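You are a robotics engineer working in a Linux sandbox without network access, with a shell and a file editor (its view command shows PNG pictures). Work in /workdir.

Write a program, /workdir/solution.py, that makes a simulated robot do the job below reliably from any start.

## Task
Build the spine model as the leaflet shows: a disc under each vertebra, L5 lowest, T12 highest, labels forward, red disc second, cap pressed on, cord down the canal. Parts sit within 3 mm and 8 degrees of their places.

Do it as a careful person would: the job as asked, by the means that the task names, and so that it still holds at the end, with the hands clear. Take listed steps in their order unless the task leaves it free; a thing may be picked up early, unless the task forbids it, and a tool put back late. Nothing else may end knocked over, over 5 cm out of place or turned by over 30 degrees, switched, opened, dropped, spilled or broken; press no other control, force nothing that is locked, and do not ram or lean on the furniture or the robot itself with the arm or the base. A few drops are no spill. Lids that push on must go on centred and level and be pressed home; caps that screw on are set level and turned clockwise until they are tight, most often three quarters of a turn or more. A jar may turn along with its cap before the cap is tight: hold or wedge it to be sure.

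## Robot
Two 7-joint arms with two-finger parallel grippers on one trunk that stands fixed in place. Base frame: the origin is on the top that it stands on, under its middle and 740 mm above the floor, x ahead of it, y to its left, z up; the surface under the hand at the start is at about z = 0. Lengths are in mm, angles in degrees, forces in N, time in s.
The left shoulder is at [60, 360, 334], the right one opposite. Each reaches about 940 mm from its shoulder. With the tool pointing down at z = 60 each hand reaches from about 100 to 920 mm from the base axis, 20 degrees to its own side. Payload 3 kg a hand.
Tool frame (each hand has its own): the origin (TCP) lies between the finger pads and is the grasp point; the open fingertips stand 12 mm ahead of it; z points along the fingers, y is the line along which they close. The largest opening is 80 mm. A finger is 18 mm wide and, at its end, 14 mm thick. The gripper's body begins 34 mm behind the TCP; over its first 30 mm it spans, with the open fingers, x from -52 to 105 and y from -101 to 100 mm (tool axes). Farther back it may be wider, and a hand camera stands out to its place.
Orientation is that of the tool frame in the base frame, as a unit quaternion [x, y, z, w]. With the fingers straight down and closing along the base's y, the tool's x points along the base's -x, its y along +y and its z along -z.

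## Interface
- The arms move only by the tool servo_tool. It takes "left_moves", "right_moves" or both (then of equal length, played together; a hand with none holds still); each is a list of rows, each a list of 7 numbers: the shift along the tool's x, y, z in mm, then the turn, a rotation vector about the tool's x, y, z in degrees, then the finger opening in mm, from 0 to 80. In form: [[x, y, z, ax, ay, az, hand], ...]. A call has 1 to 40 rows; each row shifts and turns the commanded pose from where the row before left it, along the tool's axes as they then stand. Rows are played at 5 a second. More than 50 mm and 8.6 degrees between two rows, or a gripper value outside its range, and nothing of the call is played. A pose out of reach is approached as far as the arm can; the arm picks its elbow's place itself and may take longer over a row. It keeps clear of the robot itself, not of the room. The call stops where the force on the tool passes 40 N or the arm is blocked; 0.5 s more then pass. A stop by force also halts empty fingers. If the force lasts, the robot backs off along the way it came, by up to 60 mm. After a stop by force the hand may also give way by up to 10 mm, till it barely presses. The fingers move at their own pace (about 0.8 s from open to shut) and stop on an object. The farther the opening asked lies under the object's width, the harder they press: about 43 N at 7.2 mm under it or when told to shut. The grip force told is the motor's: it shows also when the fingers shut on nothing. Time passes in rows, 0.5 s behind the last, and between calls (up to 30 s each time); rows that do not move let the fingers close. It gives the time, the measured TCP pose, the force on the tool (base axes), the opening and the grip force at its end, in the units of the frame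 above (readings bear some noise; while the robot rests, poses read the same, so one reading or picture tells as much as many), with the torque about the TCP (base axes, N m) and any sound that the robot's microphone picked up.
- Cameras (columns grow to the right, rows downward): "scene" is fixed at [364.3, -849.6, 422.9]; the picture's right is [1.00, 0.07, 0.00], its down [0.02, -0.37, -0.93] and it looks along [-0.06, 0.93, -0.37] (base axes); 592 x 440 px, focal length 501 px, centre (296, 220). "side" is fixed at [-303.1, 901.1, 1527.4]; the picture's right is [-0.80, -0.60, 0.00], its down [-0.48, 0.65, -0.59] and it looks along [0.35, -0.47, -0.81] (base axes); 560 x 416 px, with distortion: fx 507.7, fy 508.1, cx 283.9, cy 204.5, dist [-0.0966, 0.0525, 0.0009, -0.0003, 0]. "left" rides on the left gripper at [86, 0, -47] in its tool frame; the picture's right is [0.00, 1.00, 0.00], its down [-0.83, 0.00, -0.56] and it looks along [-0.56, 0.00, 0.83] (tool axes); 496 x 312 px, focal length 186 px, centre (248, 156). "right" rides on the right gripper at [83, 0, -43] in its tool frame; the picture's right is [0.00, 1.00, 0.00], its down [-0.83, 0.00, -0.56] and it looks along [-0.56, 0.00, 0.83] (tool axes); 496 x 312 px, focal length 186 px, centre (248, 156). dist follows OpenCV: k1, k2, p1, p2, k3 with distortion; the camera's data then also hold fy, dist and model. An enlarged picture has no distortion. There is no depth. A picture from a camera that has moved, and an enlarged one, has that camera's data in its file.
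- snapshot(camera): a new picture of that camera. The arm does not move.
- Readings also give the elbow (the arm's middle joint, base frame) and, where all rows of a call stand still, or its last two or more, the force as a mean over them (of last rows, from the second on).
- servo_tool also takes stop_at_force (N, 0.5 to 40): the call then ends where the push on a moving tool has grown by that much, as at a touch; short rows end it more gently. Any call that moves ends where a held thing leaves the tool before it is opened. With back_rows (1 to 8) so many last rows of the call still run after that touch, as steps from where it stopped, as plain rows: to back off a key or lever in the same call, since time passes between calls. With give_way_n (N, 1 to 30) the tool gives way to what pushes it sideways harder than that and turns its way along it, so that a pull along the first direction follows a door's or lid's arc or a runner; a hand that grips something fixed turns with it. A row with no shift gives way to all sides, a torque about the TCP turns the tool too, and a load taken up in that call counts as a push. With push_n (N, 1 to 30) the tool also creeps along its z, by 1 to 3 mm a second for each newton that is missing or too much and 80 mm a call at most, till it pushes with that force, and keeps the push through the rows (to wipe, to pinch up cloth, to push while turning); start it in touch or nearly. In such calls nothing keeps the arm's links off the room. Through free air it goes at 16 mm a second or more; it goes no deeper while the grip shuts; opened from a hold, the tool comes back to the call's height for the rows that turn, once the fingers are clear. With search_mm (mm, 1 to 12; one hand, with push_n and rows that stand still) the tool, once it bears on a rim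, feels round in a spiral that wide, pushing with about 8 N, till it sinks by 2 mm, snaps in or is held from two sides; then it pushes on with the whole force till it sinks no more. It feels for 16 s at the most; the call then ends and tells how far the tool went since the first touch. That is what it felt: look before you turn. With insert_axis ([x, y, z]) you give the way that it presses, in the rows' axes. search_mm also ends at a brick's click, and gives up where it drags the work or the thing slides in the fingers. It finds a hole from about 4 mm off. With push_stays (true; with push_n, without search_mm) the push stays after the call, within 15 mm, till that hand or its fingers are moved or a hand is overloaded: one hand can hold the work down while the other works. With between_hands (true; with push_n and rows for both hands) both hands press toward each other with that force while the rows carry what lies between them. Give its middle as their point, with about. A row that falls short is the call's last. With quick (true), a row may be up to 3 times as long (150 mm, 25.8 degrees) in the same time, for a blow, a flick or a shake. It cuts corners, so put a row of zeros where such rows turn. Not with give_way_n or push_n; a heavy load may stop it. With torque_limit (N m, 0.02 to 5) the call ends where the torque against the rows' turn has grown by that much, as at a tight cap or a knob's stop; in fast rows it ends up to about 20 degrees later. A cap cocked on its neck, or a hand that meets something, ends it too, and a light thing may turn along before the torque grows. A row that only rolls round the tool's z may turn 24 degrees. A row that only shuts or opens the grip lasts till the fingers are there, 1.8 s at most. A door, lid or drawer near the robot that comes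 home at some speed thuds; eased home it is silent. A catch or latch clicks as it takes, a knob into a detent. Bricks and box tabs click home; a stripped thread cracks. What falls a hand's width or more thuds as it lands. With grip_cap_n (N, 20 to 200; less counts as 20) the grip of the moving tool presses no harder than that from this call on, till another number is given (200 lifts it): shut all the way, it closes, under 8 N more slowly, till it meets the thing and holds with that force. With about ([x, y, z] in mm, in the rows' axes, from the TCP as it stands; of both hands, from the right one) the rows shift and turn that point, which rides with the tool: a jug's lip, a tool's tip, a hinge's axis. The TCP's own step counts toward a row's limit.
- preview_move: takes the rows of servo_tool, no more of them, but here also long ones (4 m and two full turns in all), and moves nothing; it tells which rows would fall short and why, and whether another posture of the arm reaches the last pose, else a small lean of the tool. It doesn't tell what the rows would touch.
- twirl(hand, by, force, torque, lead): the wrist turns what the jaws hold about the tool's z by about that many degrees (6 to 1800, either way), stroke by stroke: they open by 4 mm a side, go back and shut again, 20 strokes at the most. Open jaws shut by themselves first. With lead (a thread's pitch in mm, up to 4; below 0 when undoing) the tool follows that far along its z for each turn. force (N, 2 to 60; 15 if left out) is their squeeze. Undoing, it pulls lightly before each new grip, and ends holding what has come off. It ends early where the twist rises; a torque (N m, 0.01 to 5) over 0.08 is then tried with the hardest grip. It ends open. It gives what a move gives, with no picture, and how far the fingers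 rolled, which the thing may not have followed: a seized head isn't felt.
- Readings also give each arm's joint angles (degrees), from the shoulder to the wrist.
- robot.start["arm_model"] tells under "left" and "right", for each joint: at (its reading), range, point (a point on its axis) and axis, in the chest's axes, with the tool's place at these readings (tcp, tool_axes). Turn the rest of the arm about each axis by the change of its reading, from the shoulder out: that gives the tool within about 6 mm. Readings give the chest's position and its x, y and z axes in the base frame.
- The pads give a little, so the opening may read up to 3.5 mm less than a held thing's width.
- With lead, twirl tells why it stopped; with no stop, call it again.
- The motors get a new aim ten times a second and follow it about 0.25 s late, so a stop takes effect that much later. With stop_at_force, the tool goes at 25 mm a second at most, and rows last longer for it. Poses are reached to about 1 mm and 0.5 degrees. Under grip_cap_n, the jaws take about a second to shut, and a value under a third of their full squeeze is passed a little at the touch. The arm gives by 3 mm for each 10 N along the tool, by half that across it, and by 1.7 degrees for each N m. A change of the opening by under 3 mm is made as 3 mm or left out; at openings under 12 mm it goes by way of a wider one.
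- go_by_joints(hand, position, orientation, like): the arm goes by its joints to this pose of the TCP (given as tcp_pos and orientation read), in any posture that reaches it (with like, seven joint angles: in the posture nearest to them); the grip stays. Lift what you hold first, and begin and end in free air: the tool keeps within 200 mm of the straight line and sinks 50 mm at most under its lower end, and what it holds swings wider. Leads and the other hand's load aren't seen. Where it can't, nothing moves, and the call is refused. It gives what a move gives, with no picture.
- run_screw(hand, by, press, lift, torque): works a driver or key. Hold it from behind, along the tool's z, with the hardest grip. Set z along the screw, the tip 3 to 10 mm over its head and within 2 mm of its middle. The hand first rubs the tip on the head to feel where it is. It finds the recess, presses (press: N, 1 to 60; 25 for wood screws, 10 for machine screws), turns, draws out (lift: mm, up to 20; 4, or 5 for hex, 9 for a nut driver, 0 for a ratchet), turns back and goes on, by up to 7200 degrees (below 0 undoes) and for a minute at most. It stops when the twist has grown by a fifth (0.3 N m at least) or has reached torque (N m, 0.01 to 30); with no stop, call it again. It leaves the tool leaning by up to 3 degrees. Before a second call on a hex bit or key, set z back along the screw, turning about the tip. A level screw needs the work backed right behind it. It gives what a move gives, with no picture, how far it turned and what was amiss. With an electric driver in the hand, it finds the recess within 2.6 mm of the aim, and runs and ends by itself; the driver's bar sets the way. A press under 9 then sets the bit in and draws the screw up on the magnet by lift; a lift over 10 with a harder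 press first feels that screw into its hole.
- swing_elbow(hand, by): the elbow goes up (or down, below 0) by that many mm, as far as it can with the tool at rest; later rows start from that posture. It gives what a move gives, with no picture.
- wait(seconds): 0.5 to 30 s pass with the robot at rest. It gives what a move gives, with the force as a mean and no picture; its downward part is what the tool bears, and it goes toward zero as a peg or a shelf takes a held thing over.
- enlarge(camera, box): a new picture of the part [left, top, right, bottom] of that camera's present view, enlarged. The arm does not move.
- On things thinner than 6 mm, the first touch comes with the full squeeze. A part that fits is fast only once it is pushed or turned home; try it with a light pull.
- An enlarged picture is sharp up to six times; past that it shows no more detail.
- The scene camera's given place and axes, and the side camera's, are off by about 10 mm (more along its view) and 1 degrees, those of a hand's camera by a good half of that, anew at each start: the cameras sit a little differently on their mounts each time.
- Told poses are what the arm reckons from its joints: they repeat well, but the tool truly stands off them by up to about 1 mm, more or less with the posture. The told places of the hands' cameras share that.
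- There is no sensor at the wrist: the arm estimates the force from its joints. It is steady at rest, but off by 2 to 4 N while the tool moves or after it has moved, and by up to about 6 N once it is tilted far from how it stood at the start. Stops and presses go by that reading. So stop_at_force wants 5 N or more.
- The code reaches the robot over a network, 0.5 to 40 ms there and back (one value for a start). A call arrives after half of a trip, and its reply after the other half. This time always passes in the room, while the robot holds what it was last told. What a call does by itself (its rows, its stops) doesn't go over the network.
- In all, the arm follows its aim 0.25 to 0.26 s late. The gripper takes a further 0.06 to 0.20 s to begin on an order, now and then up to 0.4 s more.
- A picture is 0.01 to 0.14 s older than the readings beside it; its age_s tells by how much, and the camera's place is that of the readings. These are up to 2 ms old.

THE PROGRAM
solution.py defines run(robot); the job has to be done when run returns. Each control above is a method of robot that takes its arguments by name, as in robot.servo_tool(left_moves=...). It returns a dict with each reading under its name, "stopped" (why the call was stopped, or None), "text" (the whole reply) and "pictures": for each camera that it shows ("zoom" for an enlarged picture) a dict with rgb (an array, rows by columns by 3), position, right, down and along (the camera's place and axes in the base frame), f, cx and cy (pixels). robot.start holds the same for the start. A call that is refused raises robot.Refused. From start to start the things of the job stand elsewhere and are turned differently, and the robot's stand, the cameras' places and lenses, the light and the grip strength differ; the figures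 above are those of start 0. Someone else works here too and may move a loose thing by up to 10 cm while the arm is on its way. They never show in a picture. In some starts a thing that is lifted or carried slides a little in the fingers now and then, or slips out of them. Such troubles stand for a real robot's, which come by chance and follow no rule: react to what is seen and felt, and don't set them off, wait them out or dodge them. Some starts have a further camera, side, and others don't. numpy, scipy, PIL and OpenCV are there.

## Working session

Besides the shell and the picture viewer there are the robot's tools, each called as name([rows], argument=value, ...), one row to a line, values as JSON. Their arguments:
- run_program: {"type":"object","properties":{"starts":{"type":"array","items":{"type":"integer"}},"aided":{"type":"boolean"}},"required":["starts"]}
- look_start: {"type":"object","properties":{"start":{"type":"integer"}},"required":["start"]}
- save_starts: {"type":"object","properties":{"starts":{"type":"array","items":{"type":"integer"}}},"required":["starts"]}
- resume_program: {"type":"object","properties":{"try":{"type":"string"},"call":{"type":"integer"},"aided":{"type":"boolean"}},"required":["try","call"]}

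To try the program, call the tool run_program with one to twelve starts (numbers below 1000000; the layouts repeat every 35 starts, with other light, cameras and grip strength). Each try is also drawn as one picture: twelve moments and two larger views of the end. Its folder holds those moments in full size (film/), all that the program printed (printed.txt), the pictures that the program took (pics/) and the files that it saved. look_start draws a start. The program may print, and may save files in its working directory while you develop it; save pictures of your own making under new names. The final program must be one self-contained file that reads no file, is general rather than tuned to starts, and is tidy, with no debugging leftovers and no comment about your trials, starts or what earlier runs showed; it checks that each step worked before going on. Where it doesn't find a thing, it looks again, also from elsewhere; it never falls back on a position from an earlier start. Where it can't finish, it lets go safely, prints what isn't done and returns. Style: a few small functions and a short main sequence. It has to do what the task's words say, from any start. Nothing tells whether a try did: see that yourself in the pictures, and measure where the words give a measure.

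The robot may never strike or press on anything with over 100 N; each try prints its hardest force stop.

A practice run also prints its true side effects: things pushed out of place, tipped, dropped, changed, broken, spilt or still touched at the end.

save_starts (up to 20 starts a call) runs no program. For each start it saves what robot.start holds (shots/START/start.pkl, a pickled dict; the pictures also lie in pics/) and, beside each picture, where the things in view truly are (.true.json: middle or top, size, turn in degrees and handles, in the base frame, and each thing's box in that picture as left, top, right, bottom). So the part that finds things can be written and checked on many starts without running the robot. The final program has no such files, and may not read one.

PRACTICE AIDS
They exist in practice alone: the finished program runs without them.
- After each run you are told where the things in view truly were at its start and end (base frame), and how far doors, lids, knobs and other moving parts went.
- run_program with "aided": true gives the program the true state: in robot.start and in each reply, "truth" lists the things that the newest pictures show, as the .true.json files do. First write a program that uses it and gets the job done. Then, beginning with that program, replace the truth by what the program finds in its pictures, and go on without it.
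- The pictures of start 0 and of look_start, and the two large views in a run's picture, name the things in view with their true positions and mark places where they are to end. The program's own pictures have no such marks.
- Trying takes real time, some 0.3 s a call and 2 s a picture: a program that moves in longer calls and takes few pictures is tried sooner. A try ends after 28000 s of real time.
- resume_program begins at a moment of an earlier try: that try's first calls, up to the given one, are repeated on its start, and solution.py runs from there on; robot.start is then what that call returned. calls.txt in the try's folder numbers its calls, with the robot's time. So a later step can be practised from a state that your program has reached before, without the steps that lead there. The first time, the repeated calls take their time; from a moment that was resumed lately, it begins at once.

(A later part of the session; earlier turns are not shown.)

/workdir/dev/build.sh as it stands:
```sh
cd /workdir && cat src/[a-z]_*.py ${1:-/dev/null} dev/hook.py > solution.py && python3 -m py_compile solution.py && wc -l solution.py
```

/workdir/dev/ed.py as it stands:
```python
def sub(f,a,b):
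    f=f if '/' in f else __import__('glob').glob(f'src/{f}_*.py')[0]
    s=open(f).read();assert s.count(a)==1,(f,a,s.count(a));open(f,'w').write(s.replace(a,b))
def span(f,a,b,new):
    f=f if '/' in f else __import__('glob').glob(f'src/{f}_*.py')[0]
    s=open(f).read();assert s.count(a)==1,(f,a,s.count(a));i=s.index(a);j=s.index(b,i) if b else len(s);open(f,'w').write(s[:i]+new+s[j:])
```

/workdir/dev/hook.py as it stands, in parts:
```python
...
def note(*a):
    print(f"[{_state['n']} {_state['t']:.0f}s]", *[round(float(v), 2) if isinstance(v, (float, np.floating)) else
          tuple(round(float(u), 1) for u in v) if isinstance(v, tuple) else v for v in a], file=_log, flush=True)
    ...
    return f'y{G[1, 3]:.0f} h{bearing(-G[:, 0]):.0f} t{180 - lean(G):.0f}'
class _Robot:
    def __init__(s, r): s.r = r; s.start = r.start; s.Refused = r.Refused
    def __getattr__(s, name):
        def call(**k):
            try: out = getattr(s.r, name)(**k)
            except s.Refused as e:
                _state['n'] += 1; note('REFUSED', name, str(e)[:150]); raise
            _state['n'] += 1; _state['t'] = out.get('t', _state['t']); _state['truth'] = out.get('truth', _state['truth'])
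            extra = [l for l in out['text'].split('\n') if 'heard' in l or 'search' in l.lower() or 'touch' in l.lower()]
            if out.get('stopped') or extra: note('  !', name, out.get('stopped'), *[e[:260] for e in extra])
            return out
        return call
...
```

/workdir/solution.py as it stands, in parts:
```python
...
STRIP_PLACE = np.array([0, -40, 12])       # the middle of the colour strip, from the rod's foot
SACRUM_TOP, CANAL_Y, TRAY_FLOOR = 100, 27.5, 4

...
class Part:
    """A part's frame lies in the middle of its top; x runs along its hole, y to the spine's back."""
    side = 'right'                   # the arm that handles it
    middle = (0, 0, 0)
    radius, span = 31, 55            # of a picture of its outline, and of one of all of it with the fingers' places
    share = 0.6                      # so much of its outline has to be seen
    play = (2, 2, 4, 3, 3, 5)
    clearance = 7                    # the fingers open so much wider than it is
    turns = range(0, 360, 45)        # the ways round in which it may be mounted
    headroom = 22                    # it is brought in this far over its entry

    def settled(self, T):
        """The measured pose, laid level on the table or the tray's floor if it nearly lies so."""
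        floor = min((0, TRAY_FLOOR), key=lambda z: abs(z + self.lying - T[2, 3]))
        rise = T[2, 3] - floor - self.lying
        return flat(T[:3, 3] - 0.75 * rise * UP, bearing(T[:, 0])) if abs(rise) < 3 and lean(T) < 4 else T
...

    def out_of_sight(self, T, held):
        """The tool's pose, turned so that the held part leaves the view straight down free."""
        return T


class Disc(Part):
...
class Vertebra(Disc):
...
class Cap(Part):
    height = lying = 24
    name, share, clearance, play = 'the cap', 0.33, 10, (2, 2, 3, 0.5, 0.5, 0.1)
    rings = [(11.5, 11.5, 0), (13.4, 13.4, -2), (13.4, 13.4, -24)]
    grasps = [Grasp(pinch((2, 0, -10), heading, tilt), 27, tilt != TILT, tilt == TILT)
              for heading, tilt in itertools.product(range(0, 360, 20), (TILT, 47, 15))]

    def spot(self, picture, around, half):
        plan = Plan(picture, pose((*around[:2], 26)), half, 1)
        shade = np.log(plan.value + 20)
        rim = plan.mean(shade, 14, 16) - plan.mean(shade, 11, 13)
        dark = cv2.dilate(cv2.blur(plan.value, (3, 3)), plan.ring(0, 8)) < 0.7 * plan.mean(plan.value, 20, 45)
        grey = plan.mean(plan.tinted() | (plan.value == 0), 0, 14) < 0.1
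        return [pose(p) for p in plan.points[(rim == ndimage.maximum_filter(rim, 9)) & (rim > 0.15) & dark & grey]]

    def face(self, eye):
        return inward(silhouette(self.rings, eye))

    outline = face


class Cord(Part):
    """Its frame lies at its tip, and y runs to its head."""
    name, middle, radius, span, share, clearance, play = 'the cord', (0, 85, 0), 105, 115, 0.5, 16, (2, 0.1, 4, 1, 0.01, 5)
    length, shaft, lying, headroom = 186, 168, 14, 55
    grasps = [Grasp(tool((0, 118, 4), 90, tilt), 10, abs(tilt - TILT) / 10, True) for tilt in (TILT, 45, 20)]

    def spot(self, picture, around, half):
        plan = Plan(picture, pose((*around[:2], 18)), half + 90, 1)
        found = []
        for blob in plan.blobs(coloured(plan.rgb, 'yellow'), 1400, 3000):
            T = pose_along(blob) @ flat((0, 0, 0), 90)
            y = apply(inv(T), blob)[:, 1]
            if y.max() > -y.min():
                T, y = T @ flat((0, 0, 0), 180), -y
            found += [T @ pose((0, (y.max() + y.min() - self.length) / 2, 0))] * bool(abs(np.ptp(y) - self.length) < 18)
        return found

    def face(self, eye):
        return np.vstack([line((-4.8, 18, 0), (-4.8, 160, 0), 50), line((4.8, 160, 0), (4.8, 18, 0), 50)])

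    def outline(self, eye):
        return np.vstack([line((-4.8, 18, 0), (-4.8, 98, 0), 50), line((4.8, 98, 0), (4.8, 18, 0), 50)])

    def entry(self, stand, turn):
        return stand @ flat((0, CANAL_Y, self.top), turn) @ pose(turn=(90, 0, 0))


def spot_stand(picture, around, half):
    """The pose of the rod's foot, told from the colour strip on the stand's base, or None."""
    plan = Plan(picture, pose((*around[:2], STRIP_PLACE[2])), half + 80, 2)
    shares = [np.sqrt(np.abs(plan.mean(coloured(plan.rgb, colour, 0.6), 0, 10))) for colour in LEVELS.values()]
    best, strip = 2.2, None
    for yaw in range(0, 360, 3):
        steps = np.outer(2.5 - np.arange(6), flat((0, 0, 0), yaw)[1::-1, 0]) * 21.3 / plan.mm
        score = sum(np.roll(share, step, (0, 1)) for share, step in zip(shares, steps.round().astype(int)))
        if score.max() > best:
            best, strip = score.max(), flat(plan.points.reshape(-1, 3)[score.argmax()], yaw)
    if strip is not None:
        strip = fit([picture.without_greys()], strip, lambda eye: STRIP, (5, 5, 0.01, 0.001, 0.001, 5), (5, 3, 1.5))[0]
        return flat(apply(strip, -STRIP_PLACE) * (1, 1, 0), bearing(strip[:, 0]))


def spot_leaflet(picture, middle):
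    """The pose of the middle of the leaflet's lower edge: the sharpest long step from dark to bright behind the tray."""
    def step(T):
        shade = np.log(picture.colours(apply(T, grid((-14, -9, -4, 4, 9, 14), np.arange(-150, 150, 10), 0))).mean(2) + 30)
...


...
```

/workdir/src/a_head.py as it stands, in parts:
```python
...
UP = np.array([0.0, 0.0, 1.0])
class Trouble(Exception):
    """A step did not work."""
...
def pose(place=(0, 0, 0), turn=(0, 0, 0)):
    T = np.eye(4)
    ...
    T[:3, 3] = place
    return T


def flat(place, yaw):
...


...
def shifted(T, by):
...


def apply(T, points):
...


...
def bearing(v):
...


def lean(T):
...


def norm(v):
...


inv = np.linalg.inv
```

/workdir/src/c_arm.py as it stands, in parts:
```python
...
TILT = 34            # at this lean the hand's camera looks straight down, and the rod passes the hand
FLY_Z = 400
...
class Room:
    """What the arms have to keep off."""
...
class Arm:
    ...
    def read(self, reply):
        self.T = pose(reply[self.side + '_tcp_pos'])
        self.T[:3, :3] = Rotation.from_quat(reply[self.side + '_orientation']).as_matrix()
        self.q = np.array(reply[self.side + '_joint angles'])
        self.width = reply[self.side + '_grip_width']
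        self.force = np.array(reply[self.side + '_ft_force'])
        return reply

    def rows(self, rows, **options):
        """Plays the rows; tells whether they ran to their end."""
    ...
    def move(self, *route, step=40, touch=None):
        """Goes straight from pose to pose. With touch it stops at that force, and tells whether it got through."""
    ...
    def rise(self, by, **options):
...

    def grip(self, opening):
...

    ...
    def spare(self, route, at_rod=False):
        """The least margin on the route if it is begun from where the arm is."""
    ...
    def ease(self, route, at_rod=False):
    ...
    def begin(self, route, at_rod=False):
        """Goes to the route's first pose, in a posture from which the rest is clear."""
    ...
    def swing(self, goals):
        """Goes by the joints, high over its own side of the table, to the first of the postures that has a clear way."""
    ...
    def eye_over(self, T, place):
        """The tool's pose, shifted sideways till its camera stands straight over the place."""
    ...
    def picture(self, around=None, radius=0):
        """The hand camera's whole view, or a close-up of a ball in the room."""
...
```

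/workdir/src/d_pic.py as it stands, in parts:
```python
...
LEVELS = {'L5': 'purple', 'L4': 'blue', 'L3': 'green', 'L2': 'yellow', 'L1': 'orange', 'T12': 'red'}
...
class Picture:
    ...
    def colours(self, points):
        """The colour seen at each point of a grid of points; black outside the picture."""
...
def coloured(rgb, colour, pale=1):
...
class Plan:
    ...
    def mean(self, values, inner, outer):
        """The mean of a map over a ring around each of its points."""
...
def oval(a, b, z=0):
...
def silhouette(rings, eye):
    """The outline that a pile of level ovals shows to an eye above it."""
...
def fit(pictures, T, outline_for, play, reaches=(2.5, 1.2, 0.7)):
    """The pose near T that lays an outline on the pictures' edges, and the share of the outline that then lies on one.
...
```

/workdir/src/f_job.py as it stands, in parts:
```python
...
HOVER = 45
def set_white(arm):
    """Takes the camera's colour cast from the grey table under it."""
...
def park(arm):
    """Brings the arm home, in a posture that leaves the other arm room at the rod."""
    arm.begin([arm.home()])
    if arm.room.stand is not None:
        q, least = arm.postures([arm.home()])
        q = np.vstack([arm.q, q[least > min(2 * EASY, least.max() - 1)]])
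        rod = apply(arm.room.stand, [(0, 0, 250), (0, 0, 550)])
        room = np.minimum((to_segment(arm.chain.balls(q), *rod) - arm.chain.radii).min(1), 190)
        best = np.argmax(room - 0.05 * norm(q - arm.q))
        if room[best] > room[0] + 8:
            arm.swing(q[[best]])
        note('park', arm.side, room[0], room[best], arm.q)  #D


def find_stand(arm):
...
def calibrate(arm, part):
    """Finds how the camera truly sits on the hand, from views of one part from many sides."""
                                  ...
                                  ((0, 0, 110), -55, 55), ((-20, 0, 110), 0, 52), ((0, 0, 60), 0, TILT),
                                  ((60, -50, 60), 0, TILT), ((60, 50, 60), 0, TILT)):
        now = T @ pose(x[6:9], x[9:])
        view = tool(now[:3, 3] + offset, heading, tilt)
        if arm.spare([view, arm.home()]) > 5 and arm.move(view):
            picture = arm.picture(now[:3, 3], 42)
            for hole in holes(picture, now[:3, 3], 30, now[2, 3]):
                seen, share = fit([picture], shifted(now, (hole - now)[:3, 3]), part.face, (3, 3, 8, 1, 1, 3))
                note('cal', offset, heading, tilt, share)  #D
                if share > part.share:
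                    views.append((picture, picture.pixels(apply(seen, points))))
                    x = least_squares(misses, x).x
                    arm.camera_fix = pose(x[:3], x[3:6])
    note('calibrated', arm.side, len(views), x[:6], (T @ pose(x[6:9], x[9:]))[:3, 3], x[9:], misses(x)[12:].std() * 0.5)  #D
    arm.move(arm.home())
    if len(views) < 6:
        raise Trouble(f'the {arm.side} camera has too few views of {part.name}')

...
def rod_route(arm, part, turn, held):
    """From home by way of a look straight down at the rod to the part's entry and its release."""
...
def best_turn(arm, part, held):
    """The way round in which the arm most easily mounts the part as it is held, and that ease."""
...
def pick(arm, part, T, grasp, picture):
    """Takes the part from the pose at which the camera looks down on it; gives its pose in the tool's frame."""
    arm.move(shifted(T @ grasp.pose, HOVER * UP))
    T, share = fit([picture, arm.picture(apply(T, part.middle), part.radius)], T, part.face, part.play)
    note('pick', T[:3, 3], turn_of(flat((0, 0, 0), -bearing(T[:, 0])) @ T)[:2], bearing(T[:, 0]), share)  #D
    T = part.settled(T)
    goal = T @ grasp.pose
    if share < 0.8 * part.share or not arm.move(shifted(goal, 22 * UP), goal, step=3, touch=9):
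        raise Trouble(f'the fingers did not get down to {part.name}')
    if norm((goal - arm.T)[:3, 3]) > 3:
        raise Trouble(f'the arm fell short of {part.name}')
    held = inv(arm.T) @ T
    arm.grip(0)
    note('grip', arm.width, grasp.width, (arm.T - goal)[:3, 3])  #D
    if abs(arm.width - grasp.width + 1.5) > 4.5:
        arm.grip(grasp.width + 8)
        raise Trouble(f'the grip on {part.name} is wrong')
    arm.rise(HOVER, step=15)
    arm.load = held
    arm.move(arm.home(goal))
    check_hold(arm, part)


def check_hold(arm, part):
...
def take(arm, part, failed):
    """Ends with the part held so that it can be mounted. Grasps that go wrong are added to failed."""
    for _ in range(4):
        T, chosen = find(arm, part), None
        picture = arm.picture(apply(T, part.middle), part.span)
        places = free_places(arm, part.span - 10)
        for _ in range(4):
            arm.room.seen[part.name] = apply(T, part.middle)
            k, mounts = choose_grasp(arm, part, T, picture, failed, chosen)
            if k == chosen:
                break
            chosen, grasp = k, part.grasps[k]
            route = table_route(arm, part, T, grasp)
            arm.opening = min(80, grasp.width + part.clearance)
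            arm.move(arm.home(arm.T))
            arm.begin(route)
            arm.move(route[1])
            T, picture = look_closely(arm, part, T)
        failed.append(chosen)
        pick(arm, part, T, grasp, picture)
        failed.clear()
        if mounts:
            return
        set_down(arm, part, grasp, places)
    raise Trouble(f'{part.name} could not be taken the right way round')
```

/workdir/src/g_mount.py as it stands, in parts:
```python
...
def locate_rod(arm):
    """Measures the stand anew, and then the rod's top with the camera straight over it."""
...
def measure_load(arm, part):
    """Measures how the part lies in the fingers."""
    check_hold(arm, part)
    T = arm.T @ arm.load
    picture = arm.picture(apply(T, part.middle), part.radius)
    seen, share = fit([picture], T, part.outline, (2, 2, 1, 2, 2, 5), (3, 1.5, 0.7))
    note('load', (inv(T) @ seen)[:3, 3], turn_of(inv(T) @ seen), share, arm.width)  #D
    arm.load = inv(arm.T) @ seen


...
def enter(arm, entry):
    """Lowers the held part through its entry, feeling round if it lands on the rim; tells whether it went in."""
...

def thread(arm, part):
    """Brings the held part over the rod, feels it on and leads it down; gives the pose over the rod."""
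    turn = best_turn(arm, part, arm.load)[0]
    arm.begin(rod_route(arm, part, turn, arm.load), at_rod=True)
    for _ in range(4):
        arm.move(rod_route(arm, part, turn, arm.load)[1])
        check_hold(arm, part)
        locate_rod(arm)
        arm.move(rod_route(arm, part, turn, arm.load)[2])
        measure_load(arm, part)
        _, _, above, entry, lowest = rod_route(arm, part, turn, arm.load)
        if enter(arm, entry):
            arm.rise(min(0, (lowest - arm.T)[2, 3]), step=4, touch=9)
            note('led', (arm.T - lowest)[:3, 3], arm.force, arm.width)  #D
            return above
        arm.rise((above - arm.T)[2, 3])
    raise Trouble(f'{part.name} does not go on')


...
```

View /workdir/pics/a.png

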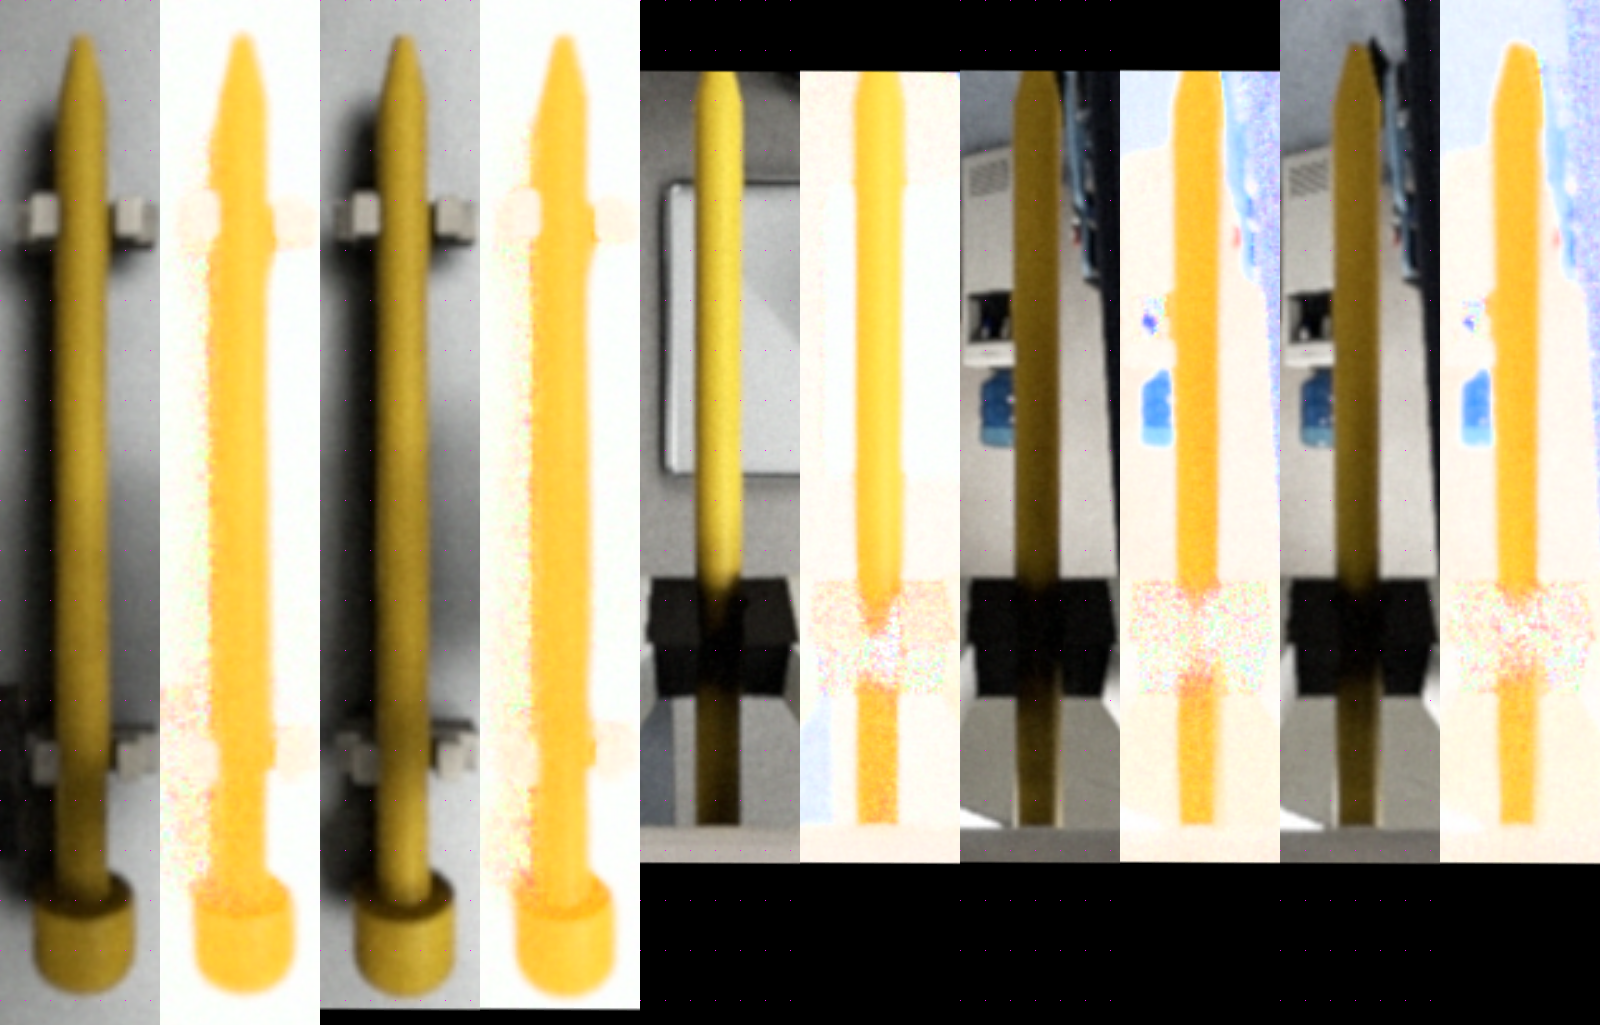

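```bash
cd /workdir && python3 - <<'EOF'
exec(open('dev/ed.py').read())
sub('c',"        self.force = np.array(reply[self.side + '_ft_force'])\n","        self.force = np.array(reply[self.side + '_ft_force'])\n        self.heard = reply.get('text', '').partition('heard:')[2].partition('\\n')[0]\n")
sub('e',"    play = (2, 2, 4, 3, 3, 5)\n","    play, slide = (2, 2, 4, 3, 3, 5), (2, 2, 1, 2, 2, 5)       # how far its pose may be off, lying and held\n")
sub('e',"(2, 2, 3, 0.5, 0.5, 0.1)\n","(2, 2, 3, 0.5, 0.5, 0.1)\n    top, slide = 329, (2, 2, 0.5, 0.5, 0.5, 0.1)\n")
sub('e','''    outline = face
''','''    outline = face

    def has_colour(self, picture, T):
        inside, outside = (np.median(picture.colours(apply(T, oval(r, r)[None, :, 0]))) for r in (8, 20))
        return inside < 0.7 * outside
''')
sub('e',"    length, shaft, lying, headroom = 186, 168, 14, 55\n","    length, lying, headroom, top, slide = 186, 14, 55, 317, (2, 0.01, 0.01, 0.01, 0.01, 5)\n")
span('e','''        return stand @ flat((0, CANAL_Y, self.top)''','\n\ndef spot_stand','''        return stand @ flat((0, CANAL_Y, CANAL_TOP), turn) @ pose(turn=(90, 0, 0))

    def travel(self):
        return 63

    def sits(self, picture, stand):
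        place = stand @ pose((0, CANAL_Y, self.top))
        head = [(8.5, 8.5, 0), (10, 10, -2), (10, 10, -14)]
        seen, share = fit([picture], place, lambda eye: silhouette(head, eye), (0.5, 0.5, 10, 0.01, 0.01, 0.01), (3, 1.5, 1))
        note('seat', (inv(place) @ seen)[:3, 3], share)  #D
        yellow = coloured(picture.colours(apply(seen, oval(6, 6)[None, :, 0])), 'yellow').mean()
        return yellow > 0.7 and share > 0.25 and abs(seen[2, 3] - self.top) < 5
''')
sub('e',"SACRUM_TOP, CANAL_Y, TRAY_FLOOR = 100, 27.5, 4","SACRUM_TOP, CANAL_Y, CANAL_TOP, TRAY_FLOOR = 100, 27.5, 300, 4")
sub('e','''    def out_of_sight(self, T, held):
        """The tool''','''    def sits(self, picture, stand):
        """Whether the picture shows it in its place."""
        place = stand @ pose(self.top * UP)
        seen, share = fit([picture], place, self.outline, (0.5, 0.5, 10, 0.01, 0.01, 2), (3, 1.5, 1))
        note('seat', (inv(place) @ seen)[:3, 3], share, self.has_colour(picture, seen))  #D
        return self.has_colour(picture, seen) and share > 0.25 and abs(seen[2, 3] - self.top) < 5

    def out_of_sight(self, T, held):
        """The tool''')
sub('g',"(2, 2, 1, 2, 2, 5), (3, 1.5, 0.7))","part.slide, (3, 1.5, 0.7))")
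sub('g',"share, arm.width)  #D","share, arm.width, true_miss(part, seen))  #D")
span('g','def thread(',None,'''def press(arm):
    """Presses the held cap till it snaps."""
    along = arm.T[:3, 2]
    way = -UP - along * along[2]       # the arm gives twice as much along the tool as across it
    start = arm.T
    for _ in range(16):
        snapped = 'snap' in arm.heard or 'click' in arm.heard
        if arm.force[2] < 34:
            arm.move(shifted(arm.T, 1.3 * way / norm(way)))
        note('press', (arm.T - start)[:3, 3], arm.force)  #D
        if snapped:
            break
    arm.move(shifted(arm.T, -0.13 * arm.force[2] * way))
    return snapped


def put(arm, part):
    """Brings the held part over its entry, feels it in, leads it down and lets it go."""
    turn = best_turn(arm, part, arm.load)[0]
    arm.begin(rod_route(arm, part, turn, arm.load), at_rod=True)
    if not isinstance(part, Cord):
        arm.move(rod_route(arm, part, turn, arm.load)[1])
        check_hold(arm, part)
        locate_rod(arm)
    arm.move(rod_route(arm, part, turn, arm.load)[2])
    measure_load(arm, part)
    *_, entry, lowest = rod_route(arm, part, turn, arm.load)
    if not enter(arm, entry):
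        raise Trouble(f'{part.name} did not go in')
    arm.rise(min(0, (lowest - arm.T)[2, 3]), step=4, touch=9)
    note('led', (arm.T - lowest)[:3, 3], arm.force, arm.width)  #D
    check_hold(arm, part)
    if isinstance(part, Cap) and not press(arm):
        raise Trouble('the cap did not snap on')
    arm.grip(max(40, arm.width + 12))
    arm.load = None


def withdraw(arm):
    """Lifts the hand straight off the table or the rod."""
    z = arm.T[2, 3]
    arm.rise(HOVER if z < 150 else max(FLY_Z - z, 0 if arm.load is None else 110), step=20)


def in_place(arm, part):
    """Looks down on the spine, from further sides if need be, to see whether the part sits in its place."""
    stand = arm.room.stand
    like = arm.T if abs(180 - TILT - lean(arm.T)) < 20 and arm.T[2, 0] > 0 else arm.home()
    for x, y in ((-55, 20), (55, 20), (-35, 60), (35, 60), (-45, -15), (45, -15)):
        home = arm.home(like)
        view = arm.eye_over(home, apply(stand, (x, y, 0)))
        if arm.spare([view], at_rod=True) <= 0:
            if like is arm.T or arm.ease([home, view], at_rod=True) <= 0:
                continue
            arm.move(arm.home(arm.T))
            arm.begin([home, view], at_rod=True)
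        arm.move(view)
        if part.sits(arm.picture(apply(stand, (0, 20, part.top)), 60), stand):
            return True
    return False


def mount(arm, part):
    """Takes the part and puts it in its place, beginning anew after each mishap."""
    failed = []
    for _ in range(6):
        try:
            if arm.load is None:
                take(arm, part, failed)
            put(arm, part)
        except Trouble as trouble:
            print(f'Trying again: {trouble}.')
            note('TROUBLE', trouble)  #D
        withdraw(arm)
        done = arm.load is None and norm((arm.T - arm.room.stand)[:2, 3]) < 60 and in_place(arm, part)
        park(arm)
        if done:
            return
        note('AGAIN')  #D
        find_stand(arm.other)
    raise Trouble(f'{part.name} could not be mounted')


# ---------------------------------------------------------------- the job

def parts_in_order():
    parts, top = [], SACRUM_TOP
    for name, colour in LEVELS.items():
        disc = Disc('the red disc', 'red') if name == 'L4' else Disc('a blue disc', 'sky')
        for part in (disc, Vertebra(name, colour)):
            part.top = top = top + part.height
            parts.append(part)
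    return parts + [Cap(), Cord()]


def prepare(left, right, parts):
    """Brings the arms home, finds what stands in their way and calibrates their cameras."""
    room = left.room
    for arm in (right, left):
        arm.move(shifted(arm.T, (-20, 0, FLY_Z - arm.T[2, 3])), arm.home())
        set_white(arm)
    find_stand(left)
    room.middle = room.stand[1, 3]
    for arm in (right, left):
        park(arm)
        set_white(arm)
    room.leaflet = spot_leaflet(left.picture(), room.middle)
    note('leaflet', room.leaflet[:2, 3], bearing(room.leaflet[:, 0]))  #D
    for arm, part in ((right, parts[2]), (left, parts[1])):
        calibrate(arm, part)
        park(arm)


def run(robot):
    room = Room()
    left, right = Arm(robot, 'left', room), Arm(robot, 'right', room)
    left.other, right.other = right, left
    parts = parts_in_order()
    try:
        prepare(left, right, parts)
        while parts:
            note('==', parts[0].name)  #D
            mount(left if parts[0].side == 'left' else right, parts[0])
            parts.pop(0)
        print('The spine model is built.')
        note('DONE')  #D
    except Trouble as trouble:
        note('FAILED', trouble)  #D
        print(f'Stopped: {trouble}. Not mounted:', ', '.join(part.name for part in parts))
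''')
sub('f','''    arm.begin([arm.home()])
''','''    arm.move(arm.home(arm.T))
    arm.begin([arm.home()])
''')
sub('f',"        note('park', arm.side, room[0], room[best], arm.q)  #D\n","")
sub('f',"            arm.swing(q[[best]])\n","            arm.swing(q[[best]])\n            note('park', arm.side, room[0], room[best], arm.q)  #D\n")
sub('f',"                note('cal', offset, heading, tilt, share)  #D\n","")
sub('f',"bearing(T[:, 0]), share)  #D\n    T = part","bearing(T[:, 0]), share, true_miss(part, T))  #D\n    T = part")
s=open('dev/hook.py').read()
s=s.replace("class _Robot:",'''def true_miss(part, T):
    if not _state['truth']: return ''
    key = {'the cap': 'cap', 'the cord': 'cord'}.get(part.name) or (part.colour + '-tip' if isinstance(part, Vertebra) else 'disc')
    mid = (0, 93, 0) if key == 'cord' else (0, 26.5, -8.5) if 'tip' in key else (0, 0, -part.height / 2)
    things = _state['truth']; things = things['things'] if isinstance(things, dict) else things
    c = [t for t in things if key in t['name']]
    if not c: return 'true?'
    t = min(c, key=lambda t: norm(t['centre'] - apply(T, mid)))
    return f"TRUE{(apply(inv(T), t['centre']) - mid).round(1)} yaw{(t['yaw'] - bearing(T[:, 0]) + 90) % 180 - 90:.0f} tilt{t['tilt']}"
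class _Robot:''')
open('dev/hook.py','w').write(s)
EOF
sh dev/build.sh
```

```text
1190 solution.py
```

run_program(starts=[1,2,3,4,5,6], aided=true)

```text
start 1: the program ran to its end; ended at 523 s after 406 calls; force stops 0; side effects: vertebra l2 is still touched; picture: runs/018_start1/film.png
truly, at the start (base frame, mm): sacrum stand middle [177.0, 65.0, 161.0], turned 68.0 degrees; spinal disc middle [240.0, -257.0, 9.0], turned -87.0 degrees; purple-tipped vertebra middle [355.0, 340.0, 20.0], turned -84.0 degrees; bulging disc middle [315.0, -199.0, 9.0], turned -102.0 degrees; blue-tipped vertebra middle [235.0, 452.0, 20.0], turned 70.0 degrees; spinal disc middle [255.0, -126.0, 9.0], turned -92.0 degrees; green-tipped vertebra middle [358.0, 238.0, 20.0], turned -89.0 degrees; spinal disc middle [308.0, -265.0, 9.0], turned -87.0 degrees; yellow-tipped vertebra middle [248.0, 337.0, 20.0], turned -84.0 degrees; spinal disc middle [248.0, -192.0, 9.0], turned -102.0 degrees; orange-tipped vertebra middle [354.0, 436.0, 20.0], turned -93.0 degrees; spinal disc middle [322.0, -133.0, 9.0], turned -92.0 degrees; red-tipped vertebra middle [236.0, 235.0, 20.0], turned 102.0 degrees; spinal cord rod middle [392.0, -230.0, 18.0], turned 174.0 degrees; end cap middle [205.0, -325.0, 16.0], turned -137.0 degrees; health booklet middle [684.0, 274.0, 388.0], turned -90.0 degrees
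truly, at the end (base frame, mm): sacrum stand middle [178.0, 64.0, 161.0], turned 68.0 degrees; spinal disc middle [187.0, 61.0, 173.0], turned -112.0 degrees; purple-tipped vertebra middle [163.0, 70.0, 125.0], turned 69.0 degrees; bulging disc middle [187.0, 61.0, 139.0], turned -112.0 degrees; blue-tipped vertebra middle [163.0, 72.0, 159.0], turned 65.0 degrees; spinal disc middle [255.0, -126.0, 9.0], turned -92.0 degrees; green-tipped vertebra middle [163.0, 71.0, 193.0], turned 67.0 degrees; spinal disc middle [187.0, 61.0, 105.0], turned -111.0 degrees; yellow-tipped vertebra middle [358.0, 486.0, 391.0], turned -90.0 degrees; spinal disc middle [187.0, 61.0, 207.0], turned -112.0 degrees; orange-tipped vertebra middle [354.0, 436.0, 20.0], turned -93.0 degrees; spinal disc middle [322.0, -133.0, 9.0], turned -92.0 degrees; red-tipped vertebra middle [236.0, 235.0, 20.0], turned 102.0 degrees; spinal cord rod middle [392.0, -230.0, 18.0], turned 174.0 degrees; end cap middle [205.0, -325.0, 16.0], turned -137.0 degrees; health booklet middle [684.0, 274.0, 388.0], turned -90.0 degrees
Trying again: the left arm finds no clear way.
Trying again: the left arm finds no clear way.
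Trying again: the left arm finds no clear way.
Trying again: the left arm finds no clear way.
Trying again: the left arm finds no clear way.
Trying again: the left arm finds no clear way.
Stopped: L2 could not be mounted. Not mounted: L2, a blue disc, L1, a blue disc, T12, the cap, the cord

start 2: the program ran to its end; ended at 781 s after 758 calls; force stops 0; side effects: none; picture: runs/018_start2/film.png
truly, at the start (base frame, mm): sacrum stand middle [204.0, 35.0, 161.0], turned -80.0 degrees; spinal disc middle [214.0, -297.0, 9.0], turned -4.0 degrees; purple-tipped vertebra middle [359.0, 344.0, 20.0], turned -85.0 degrees; bulging disc middle [301.0, -206.0, 9.0], turned -96.0 degrees; blue-tipped vertebra middle [252.0, 441.0, 20.0], turned -94.0 degrees; spinal disc middle [233.0, -140.0, 9.0], turned -86.0 degrees; green-tipped vertebra middle [358.0, 242.0, 20.0], turned -90.0 degrees; spinal disc middle [301.0, -272.0, 9.0], turned -81.0 degrees; yellow-tipped vertebra middle [251.0, 345.0, 20.0], turned -85.0 degrees; spinal disc middle [233.0, -206.0, 9.0], turned -96.0 degrees; orange-tipped vertebra middle [360.0, 440.0, 20.0], turned -94.0 degrees; spinal disc middle [301.0, -140.0, 9.0], turned -86.0 degrees; red-tipped vertebra middle [251.0, 243.0, 20.0], turned -90.0 degrees; spinal cord rod middle [381.0, -228.0, 18.0], turned 180.0 degrees; end cap middle [265.0, -330.0, 16.0], turned -90.0 degrees; health booklet middle [684.0, -76.0, 388.0], turned -90.0 degrees
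truly, at the end (base frame, mm): sacrum stand middle [203.0, 35.0, 161.0], turned -80.0 degrees; spinal disc middle [214.0, -297.0, 9.0], turned -4.0 degrees; purple-tipped vertebra middle [219.0, 38.0, 125.0], turned -78.0 degrees; bulging disc middle [193.0, 33.0, 139.0], turned -81.0 degrees; blue-tipped vertebra middle [219.0, 37.0, 159.0], turned -80.0 degrees; spinal disc middle [194.0, 33.0, 240.0], turned -79.0 degrees; green-tipped vertebra middle [219.0, 39.0, 193.0], turned -77.0 degrees; spinal disc middle [194.0, 33.0, 207.0], turned -81.0 degrees; yellow-tipped vertebra middle [220.0, 37.0, 227.0], turned -82.0 degrees; spinal disc middle [194.0, 33.0, 105.0], turned -80.0 degrees; orange-tipped vertebra middle [220.0, 38.0, 261.0], turned -78.0 degrees; spinal disc middle [194.0, 33.0, 173.0], turned -81.0 degrees; red-tipped vertebra middle [251.0, 243.0, 20.0], turned -90.0 degrees; spinal cord rod middle [381.0, -228.0, 18.0], turned 180.0 degrees; end cap middle [265.0, -330.0, 16.0], turned -90.0 degrees; health booklet middle [684.0, 274.0, 388.0], turned -90.0 degrees
Trying again: the right arm finds no clear way.
Trying again: the right arm finds no clear way.
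Trying again: the right arm finds no clear way.
Trying again: the left arm did not get where it was sent.
Trying again: L1 slipped out of the fingers.
Trying again: the right arm finds no clear way.
Trying again: the right arm finds no clear way.
Trying again: the right arm finds no clear way.
Trying again: the right arm finds no clear way.
Trying again: the right arm finds no clear way.
Trying again: a blue disc is not to be seen.
Stopped: a blue disc could not be mounted. Not mounted: a blue disc, T12, the cap, the cord

start 3: the program ran to its end; ended at 182 s after 172 calls; force stops 0; side effects: none; picture: runs/018_start3/film.png
truly, at the start (base frame, mm): sacrum stand middle [237.0, 35.0, 161.0], turned -115.0 degrees; spinal disc middle [236.0, -265.0, 9.0], turned -84.0 degrees; purple-tipped vertebra middle [357.0, 373.0, 20.0], turned -84.0 degrees; bulging disc middle [307.0, -203.0, 9.0], turned -99.0 degrees; blue-tipped vertebra middle [247.0, 467.0, 20.0], turned -93.0 degrees; spinal disc middle [243.0, -134.0, 9.0], turned -89.0 degrees; green-tipped vertebra middle [359.0, 270.0, 20.0], turned -89.0 degrees; spinal disc middle [304.0, -269.0, 9.0], turned -84.0 degrees; yellow-tipped vertebra middle [250.0, 371.0, 20.0], turned -84.0 degrees; spinal disc middle [239.0, -200.0, 9.0], turned -99.0 degrees; orange-tipped vertebra middle [356.0, 469.0, 20.0], turned -93.0 degrees; spinal disc middle [311.0, -137.0, 9.0], turned -89.0 degrees; red-tipped vertebra middle [252.0, 268.0, 20.0], turned -89.0 degrees; spinal cord rod middle [386.0, -230.0, 18.0], turned 177.0 degrees; end cap middle [213.0, -333.0, 16.0], turned 23.0 degrees; health booklet middle [684.0, 274.0, 388.0], turned -90.0 degrees
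truly, at the end (base frame, mm): sacrum stand middle [237.0, 35.0, 161.0], turned -115.0 degrees; spinal disc middle [236.0, -265.0, 9.0], turned -84.0 degrees; purple-tipped vertebra middle [357.0, 373.0, 20.0], turned -84.0 degrees; bulging disc middle [307.0, -203.0, 9.0], turned -99.0 degrees; blue-tipped vertebra middle [247.0, 467.0, 20.0], turned -93.0 degrees; spinal disc middle [243.0, -134.0, 9.0], turned -89.0 degrees; green-tipped vertebra middle [359.0, 270.0, 20.0], turned -89.0 degrees; spinal disc middle [228.0, 39.0, 105.0], turned -114.0 degrees; yellow-tipped vertebra middle [250.0, 371.0, 20.0], turned -84.0 degrees; spinal disc middle [239.0, -200.0, 9.0], turned -99.0 degrees; orange-tipped vertebra middle [356.0, 469.0, 20.0], turned -93.0 degrees; spinal disc middle [311.0, -137.0, 9.0], turned -89.0 degrees; red-tipped vertebra middle [252.0, 268.0, 20.0], turned -89.0 degrees; spinal cord rod middle [386.0, -230.0, 18.0], turned 177.0 degrees; end cap middle [213.0, -333.0, 16.0], turned 23.0 degrees; health booklet middle [684.0, 274.0, 388.0], turned -90.0 degrees
Trying again: L5 is out of reach.
Trying again: L5 is out of reach.
Trying again: L5 is out of reach.
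Trying again: L5 is out of reach.
Trying again: L5 is out of reach.
Trying again: L5 is out of reach.
Stopped: L5 could not be mounted. Not mounted: L5, the red disc, L4, a blue disc, L3, a blue disc, L2, a blue disc, L1, a blue disc, T12, the cap, the cord

start 4: the program ran to its end; ended at 186 s after 177 calls; force stops 0; side effects: none; picture: runs/018_start4/film.png
truly, at the start (base frame, mm): sacrum stand middle [254.0, 17.0, 161.0], turned 94.0 degrees; spinal disc middle [233.0, -272.0, 9.0], turned -81.0 degrees; purple-tipped vertebra middle [355.0, 333.0, 20.0], turned -85.0 degrees; bulging disc middle [301.0, -206.0, 9.0], turned -96.0 degrees; blue-tipped vertebra middle [248.0, 429.0, 20.0], turned -94.0 degrees; spinal disc middle [233.0, -140.0, 9.0], turned -86.0 degrees; green-tipped vertebra middle [355.0, 230.0, 20.0], turned -90.0 degrees; spinal disc middle [301.0, -272.0, 9.0], turned -81.0 degrees; yellow-tipped vertebra middle [248.0, 333.0, 20.0], turned -85.0 degrees; spinal disc middle [233.0, -206.0, 9.0], turned -96.0 degrees; orange-tipped vertebra middle [357.0, 428.0, 20.0], turned -94.0 degrees; spinal disc middle [301.0, -140.0, 9.0], turned -86.0 degrees; red-tipped vertebra middle [248.0, 231.0, 20.0], turned -90.0 degrees; spinal cord rod middle [381.0, -228.0, 18.0], turned 180.0 degrees; end cap middle [211.0, -393.0, 12.0], turned 134.0 degrees; health booklet middle [684.0, 274.0, 388.0], turned -90.0 degrees
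truly, at the end (base frame, mm): sacrum stand middle [254.0, 17.0, 161.0], turned 94.0 degrees; spinal disc middle [233.0, -272.0, 9.0], turned -81.0 degrees; purple-tipped vertebra middle [355.0, 333.0, 20.0], turned -85.0 degrees; bulging disc middle [301.0, -206.0, 9.0], turned -96.0 degrees; blue-tipped vertebra middle [248.0, 429.0, 20.0], turned -94.0 degrees; spinal disc middle [233.0, -140.0, 9.0], turned -86.0 degrees; green-tipped vertebra middle [355.0, 230.0, 20.0], turned -90.0 degrees; spinal disc middle [263.0, 18.0, 105.0], turned -87.0 degrees; yellow-tipped vertebra middle [248.0, 333.0, 20.0], turned -85.0 degrees; spinal disc middle [233.0, -206.0, 9.0], turned -96.0 degrees; orange-tipped vertebra middle [357.0, 428.0, 20.0], turned -94.0 degrees; spinal disc middle [301.0, -140.0, 9.0], turned -86.0 degrees; red-tipped vertebra middle [248.0, 231.0, 20.0], turned -90.0 degrees; spinal cord rod middle [381.0, -228.0, 18.0], turned 180.0 degrees; end cap middle [211.0, -393.0, 12.0], turned 134.0 degrees; health booklet middle [684.0, 274.0, 388.0], turned -90.0 degrees
Trying again: L5 is out of reach.
Trying again: L5 is out of reach.
Trying again: L5 is out of reach.
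Trying again: L5 is out of reach.
Trying again: L5 is out of reach.
Trying again: L5 is out of reach.
Stopped: L5 could not be mounted. Not mounted: L5, the red disc, L4, a blue disc, L3, a blue disc, L2, a blue disc, L1, a blue disc, T12, the cap, the cord

start 5: the program ran to its end; ended at 395 s after 277 calls; force stops 0; side effects: vertebra l4 is still touched; picture: runs/018_start5/film.png
truly, at the start (base frame, mm): sacrum stand middle [202.0, 75.0, 161.0], turned 29.0 degrees; spinal disc middle [239.0, -298.0, 9.0], turned -86.0 degrees; purple-tipped vertebra middle [363.0, 352.0, 20.0], turned -85.0 degrees; bulging disc middle [303.0, -195.0, 9.0], turned -95.0 degrees; blue-tipped vertebra middle [254.0, 512.0, 21.0], turned -4.0 degrees; spinal disc middle [234.0, -130.0, 9.0], turned -85.0 degrees; green-tipped vertebra middle [363.0, 250.0, 20.0], turned -90.0 degrees; spinal disc middle [304.0, -261.0, 9.0], turned -80.0 degrees; yellow-tipped vertebra middle [255.0, 352.0, 20.0], turned -85.0 degrees; spinal disc middle [235.0, -195.0, 9.0], turned -95.0 degrees; orange-tipped vertebra middle [364.0, 448.0, 20.0], turned -94.0 degrees; spinal disc middle [302.0, -129.0, 9.0], turned -85.0 degrees; red-tipped vertebra middle [256.0, 250.0, 20.0], turned -90.0 degrees; spinal cord rod middle [384.0, -215.0, 18.0], turned -179.0 degrees; end cap middle [269.0, -393.0, 12.0], turned 161.0 degrees; health booklet middle [684.0, 274.0, 388.0], turned -90.0 degrees
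truly, at the end (base frame, mm): sacrum stand middle [202.0, 75.0, 161.0], turned 29.0 degrees; spinal disc middle [239.0, -298.0, 9.0], turned -86.0 degrees; purple-tipped vertebra middle [195.0, 89.0, 126.0], turned 28.0 degrees; bulging disc middle [207.0, 66.0, 139.0], turned -153.0 degrees; blue-tipped vertebra middle [416.0, 498.0, 393.0], turned -90.0 degrees; spinal disc middle [234.0, -130.0, 9.0], turned -85.0 degrees; green-tipped vertebra middle [363.0, 250.0, 20.0], turned -90.0 degrees; spinal disc middle [207.0, 67.0, 105.0], turned -150.0 degrees; yellow-tipped vertebra middle [255.0, 352.0, 20.0], turned -85.0 degrees; spinal disc middle [235.0, -195.0, 9.0], turned -95.0 degrees; orange-tipped vertebra middle [364.0, 448.0, 20.0], turned -94.0 degrees; spinal disc middle [302.0, -129.0, 9.0], turned -85.0 degrees; red-tipped vertebra middle [256.0, 250.0, 20.0], turned -90.0 degrees; spinal cord rod middle [384.0, -215.0, 18.0], turned -179.0 degrees; end cap middle [269.0, -393.0, 12.0], turned 161.0 degrees; health booklet middle [684.0, 274.0, 388.0], turned -90.0 degrees
Trying again: there is no free place to turn L4 on.
Trying again: the left arm finds no clear way.
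Trying again: the left arm finds no clear way.
Trying again: the left arm finds no clear way.
Trying again: the left arm finds no clear way.
Trying again: the left arm finds no clear way.
Stopped: L4 could not be mounted. Not mounted: L4, a blue disc, L3, a blue disc, L2, a blue disc, L1, a blue disc, T12, the cap, the cord

start 6: the program ran to its end; ended at 1038 s after 832 calls; force stops 0; side effects: none; picture: runs/018_start6/film.png
truly, at the start (base frame, mm): sacrum stand middle [205.0, -158.0, 161.0], turned 159.0 degrees; spinal disc middle [106.0, -503.0, 5.0], turned 46.0 degrees; purple-tipped vertebra middle [357.0, 159.0, 20.0], turned -83.0 degrees; bulging disc middle [313.0, -411.0, 9.0], turned -94.0 degrees; blue-tipped vertebra middle [247.0, 252.0, 20.0], turned -92.0 degrees; spinal disc middle [243.0, -348.0, 9.0], turned -84.0 degrees; green-tipped vertebra middle [361.0, 57.0, 20.0], turned -88.0 degrees; spinal disc middle [316.0, -477.0, 9.0], turned -79.0 degrees; yellow-tipped vertebra middle [250.0, 156.0, 20.0], turned -83.0 degrees; spinal disc middle [245.0, -414.0, 9.0], turned -94.0 degrees; orange-tipped vertebra middle [383.0, 316.0, 21.0], turned 5.0 degrees; spinal disc middle [310.0, -345.0, 9.0], turned -84.0 degrees; red-tipped vertebra middle [258.0, 38.0, 20.0], turned 28.0 degrees; spinal cord rod middle [394.0, -429.0, 18.0], turned -178.0 degrees; end cap middle [282.0, -536.0, 16.0], turned -88.0 degrees; health booklet middle [684.0, 74.0, 388.0], turned -90.0 degrees
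truly, at the end (base frame, mm): sacrum stand middle [205.0, -157.0, 161.0], turned 159.0 degrees; spinal disc middle [209.0, -148.0, 274.0], turned 158.0 degrees; purple-tipped vertebra middle [198.0, -171.0, 125.0], turned 156.0 degrees; bulging disc middle [209.0, -148.0, 139.0], turned -21.0 degrees; blue-tipped vertebra middle [200.0, -172.0, 159.0], turned 159.0 degrees; spinal disc middle [209.0, -148.0, 207.0], turned -21.0 degrees; green-tipped vertebra middle [201.0, -173.0, 193.0], turned 163.0 degrees; spinal disc middle [209.0, -148.0, 105.0], turned -21.0 degrees; yellow-tipped vertebra middle [199.0, -172.0, 227.0], turned 157.0 degrees; spinal disc middle [209.0, -148.0, 173.0], turned -21.0 degrees; orange-tipped vertebra middle [199.0, -173.0, 261.0], turned 158.0 degrees; spinal disc middle [209.0, -148.0, 240.0], turned -22.0 degrees; red-tipped vertebra middle [198.0, -173.0, 294.0], turned 156.0 degrees; spinal cord rod middle [199.0, -174.0, 224.0], turned -168.0 degrees; end cap middle [209.0, -148.0, 317.0], turned -109.0 degrees; health booklet middle [684.0, 74.0, 388.0], turned -90.0 degrees
Trying again: the fingers did not get down to a blue disc.
Trying again: T12 is no longer where it was.
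Trying again: T12 is no longer where it was.
Trying again: T12 is no longer where it was.
The spine model is built.
```

```bash
cd /workdir; cat > dev/sum.sh <<'EOF'
for d in runs/$1_*; do echo "## $d"; awk '/== /{p=$0; sub(/.*== /,"",p)} /TROUBLE|FAILED|DONE|Error|short|joints off|REFUSED|blocked|landed|left the|passed/{print substr($0,1,130) " <" p ">"}' $d/log.txt | head -${2:-14}; done
EOF
sh dev/sum.sh 018
```

```text
## runs/018_start1
[352 444s] TROUBLE the left arm finds no clear way <L2>
[361 459s] TROUBLE the left arm finds no clear way <L2>
[370 471s] TROUBLE the left arm finds no clear way <L2>
[379 483s] TROUBLE the left arm finds no clear way <L2>
[388 496s] TROUBLE the left arm finds no clear way <L2>
[397 509s] TROUBLE the left arm finds no clear way <L2>
[406 523s] FAILED L2 could not be mounted <L2>
## runs/018_start2
[76 75s] TROUBLE the right arm finds no clear way <a blue disc>
[251 290s] TROUBLE the right arm finds no clear way <a blue disc>
[416 491s] TROUBLE the right arm finds no clear way <a blue disc>
[500 573s]   ! servo_tool stopped in row 7 (left hand): the held thing left the tool; the commanded pose is now the measured one h <L1>
[500 573s] short [ 34.71   3.34 -80.  ] [-0.04  0.25 -0.12] [-37. -18.  25. 137.  -3.  91. -19.] [374.2 448.3 314.2] <L1>
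[500 573s] TROUBLE the left arm did not get where it was sent <L1>
[513 590s] TROUBLE L1 slipped out of the fingers <L1>
[588 667s] TROUBLE the right arm finds no clear way <a blue disc>
[609 688s] TROUBLE the right arm finds no clear way <a blue disc>
[629 707s] TROUBLE the right arm finds no clear way <a blue disc>
[649 726s] TROUBLE the right arm finds no clear way <a blue disc>
[669 745s] TROUBLE the right arm finds no clear way <a blue disc>
[747 766s] TROUBLE a blue disc is not to be seen <a blue disc>
[758 781s] FAILED a blue disc could not be mounted <a blue disc>
## runs/018_start3
[98 105s] TROUBLE L5 is out of reach <L5>
[111 117s] TROUBLE L5 is out of reach <L5>
[124 131s] TROUBLE L5 is out of reach <L5>
[137 144s] TROUBLE L5 is out of reach <L5>
[150 157s] TROUBLE L5 is out of reach <L5>
[163 169s] TROUBLE L5 is out of reach <L5>
[172 182s] FAILED L5 could not be mounted <L5>
## runs/018_start4
[103 107s] TROUBLE L5 is out of reach <L5>
[116 119s] TROUBLE L5 is out of reach <L5>
[129 133s] TROUBLE L5 is out of reach <L5>
[142 146s] TROUBLE L5 is out of reach <L5>
[155 160s] TROUBLE L5 is out of reach <L5>
[168 173s] TROUBLE L5 is out of reach <L5>
[177 186s] FAILED L5 could not be mounted <L5>
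## runs/018_start5
[131 158s] joints off [-58.   1.  45. 118. -47. 127. -21.] [-37.   1.  25. 119. -47. 126. -21.] <L5>
[221 282s] TROUBLE there is no free place to turn L4 on <L4>
[232 330s] TROUBLE the left arm finds no clear way <L4>
[241 343s] TROUBLE the left arm finds no clear way <L4>
[250 356s] TROUBLE the left arm finds no clear way <L4>
[259 370s] TROUBLE the left arm finds no clear way <L4>
[268 382s] TROUBLE the left arm finds no clear way <L4>
[277 395s] FAILED L4 could not be mounted <L4>
## runs/018_start6
[312 373s] TROUBLE the fingers did not get down to a blue disc <a blue disc>
[552 670s] TROUBLE T12 is no longer where it was <T12>
[589 719s] TROUBLE T12 is no longer where it was <T12>
[626 766s] TROUBLE T12 is no longer where it was <T12>
[678 842s] REFUSED go_by_joints it found no way there; nothing moved <T12>
[714 893s]   ! go_by_joints stopped (left hand): the arm was blocked; the commanded pose is now the measured one <T12>
[714 893s] joints off [ 101.  -26. -109.  118.    9.  125.   -5.] [ 103.  -14. -112.  124.   16.  121.    3.] <T12>
[832 1038s] DONE <the cord>
```

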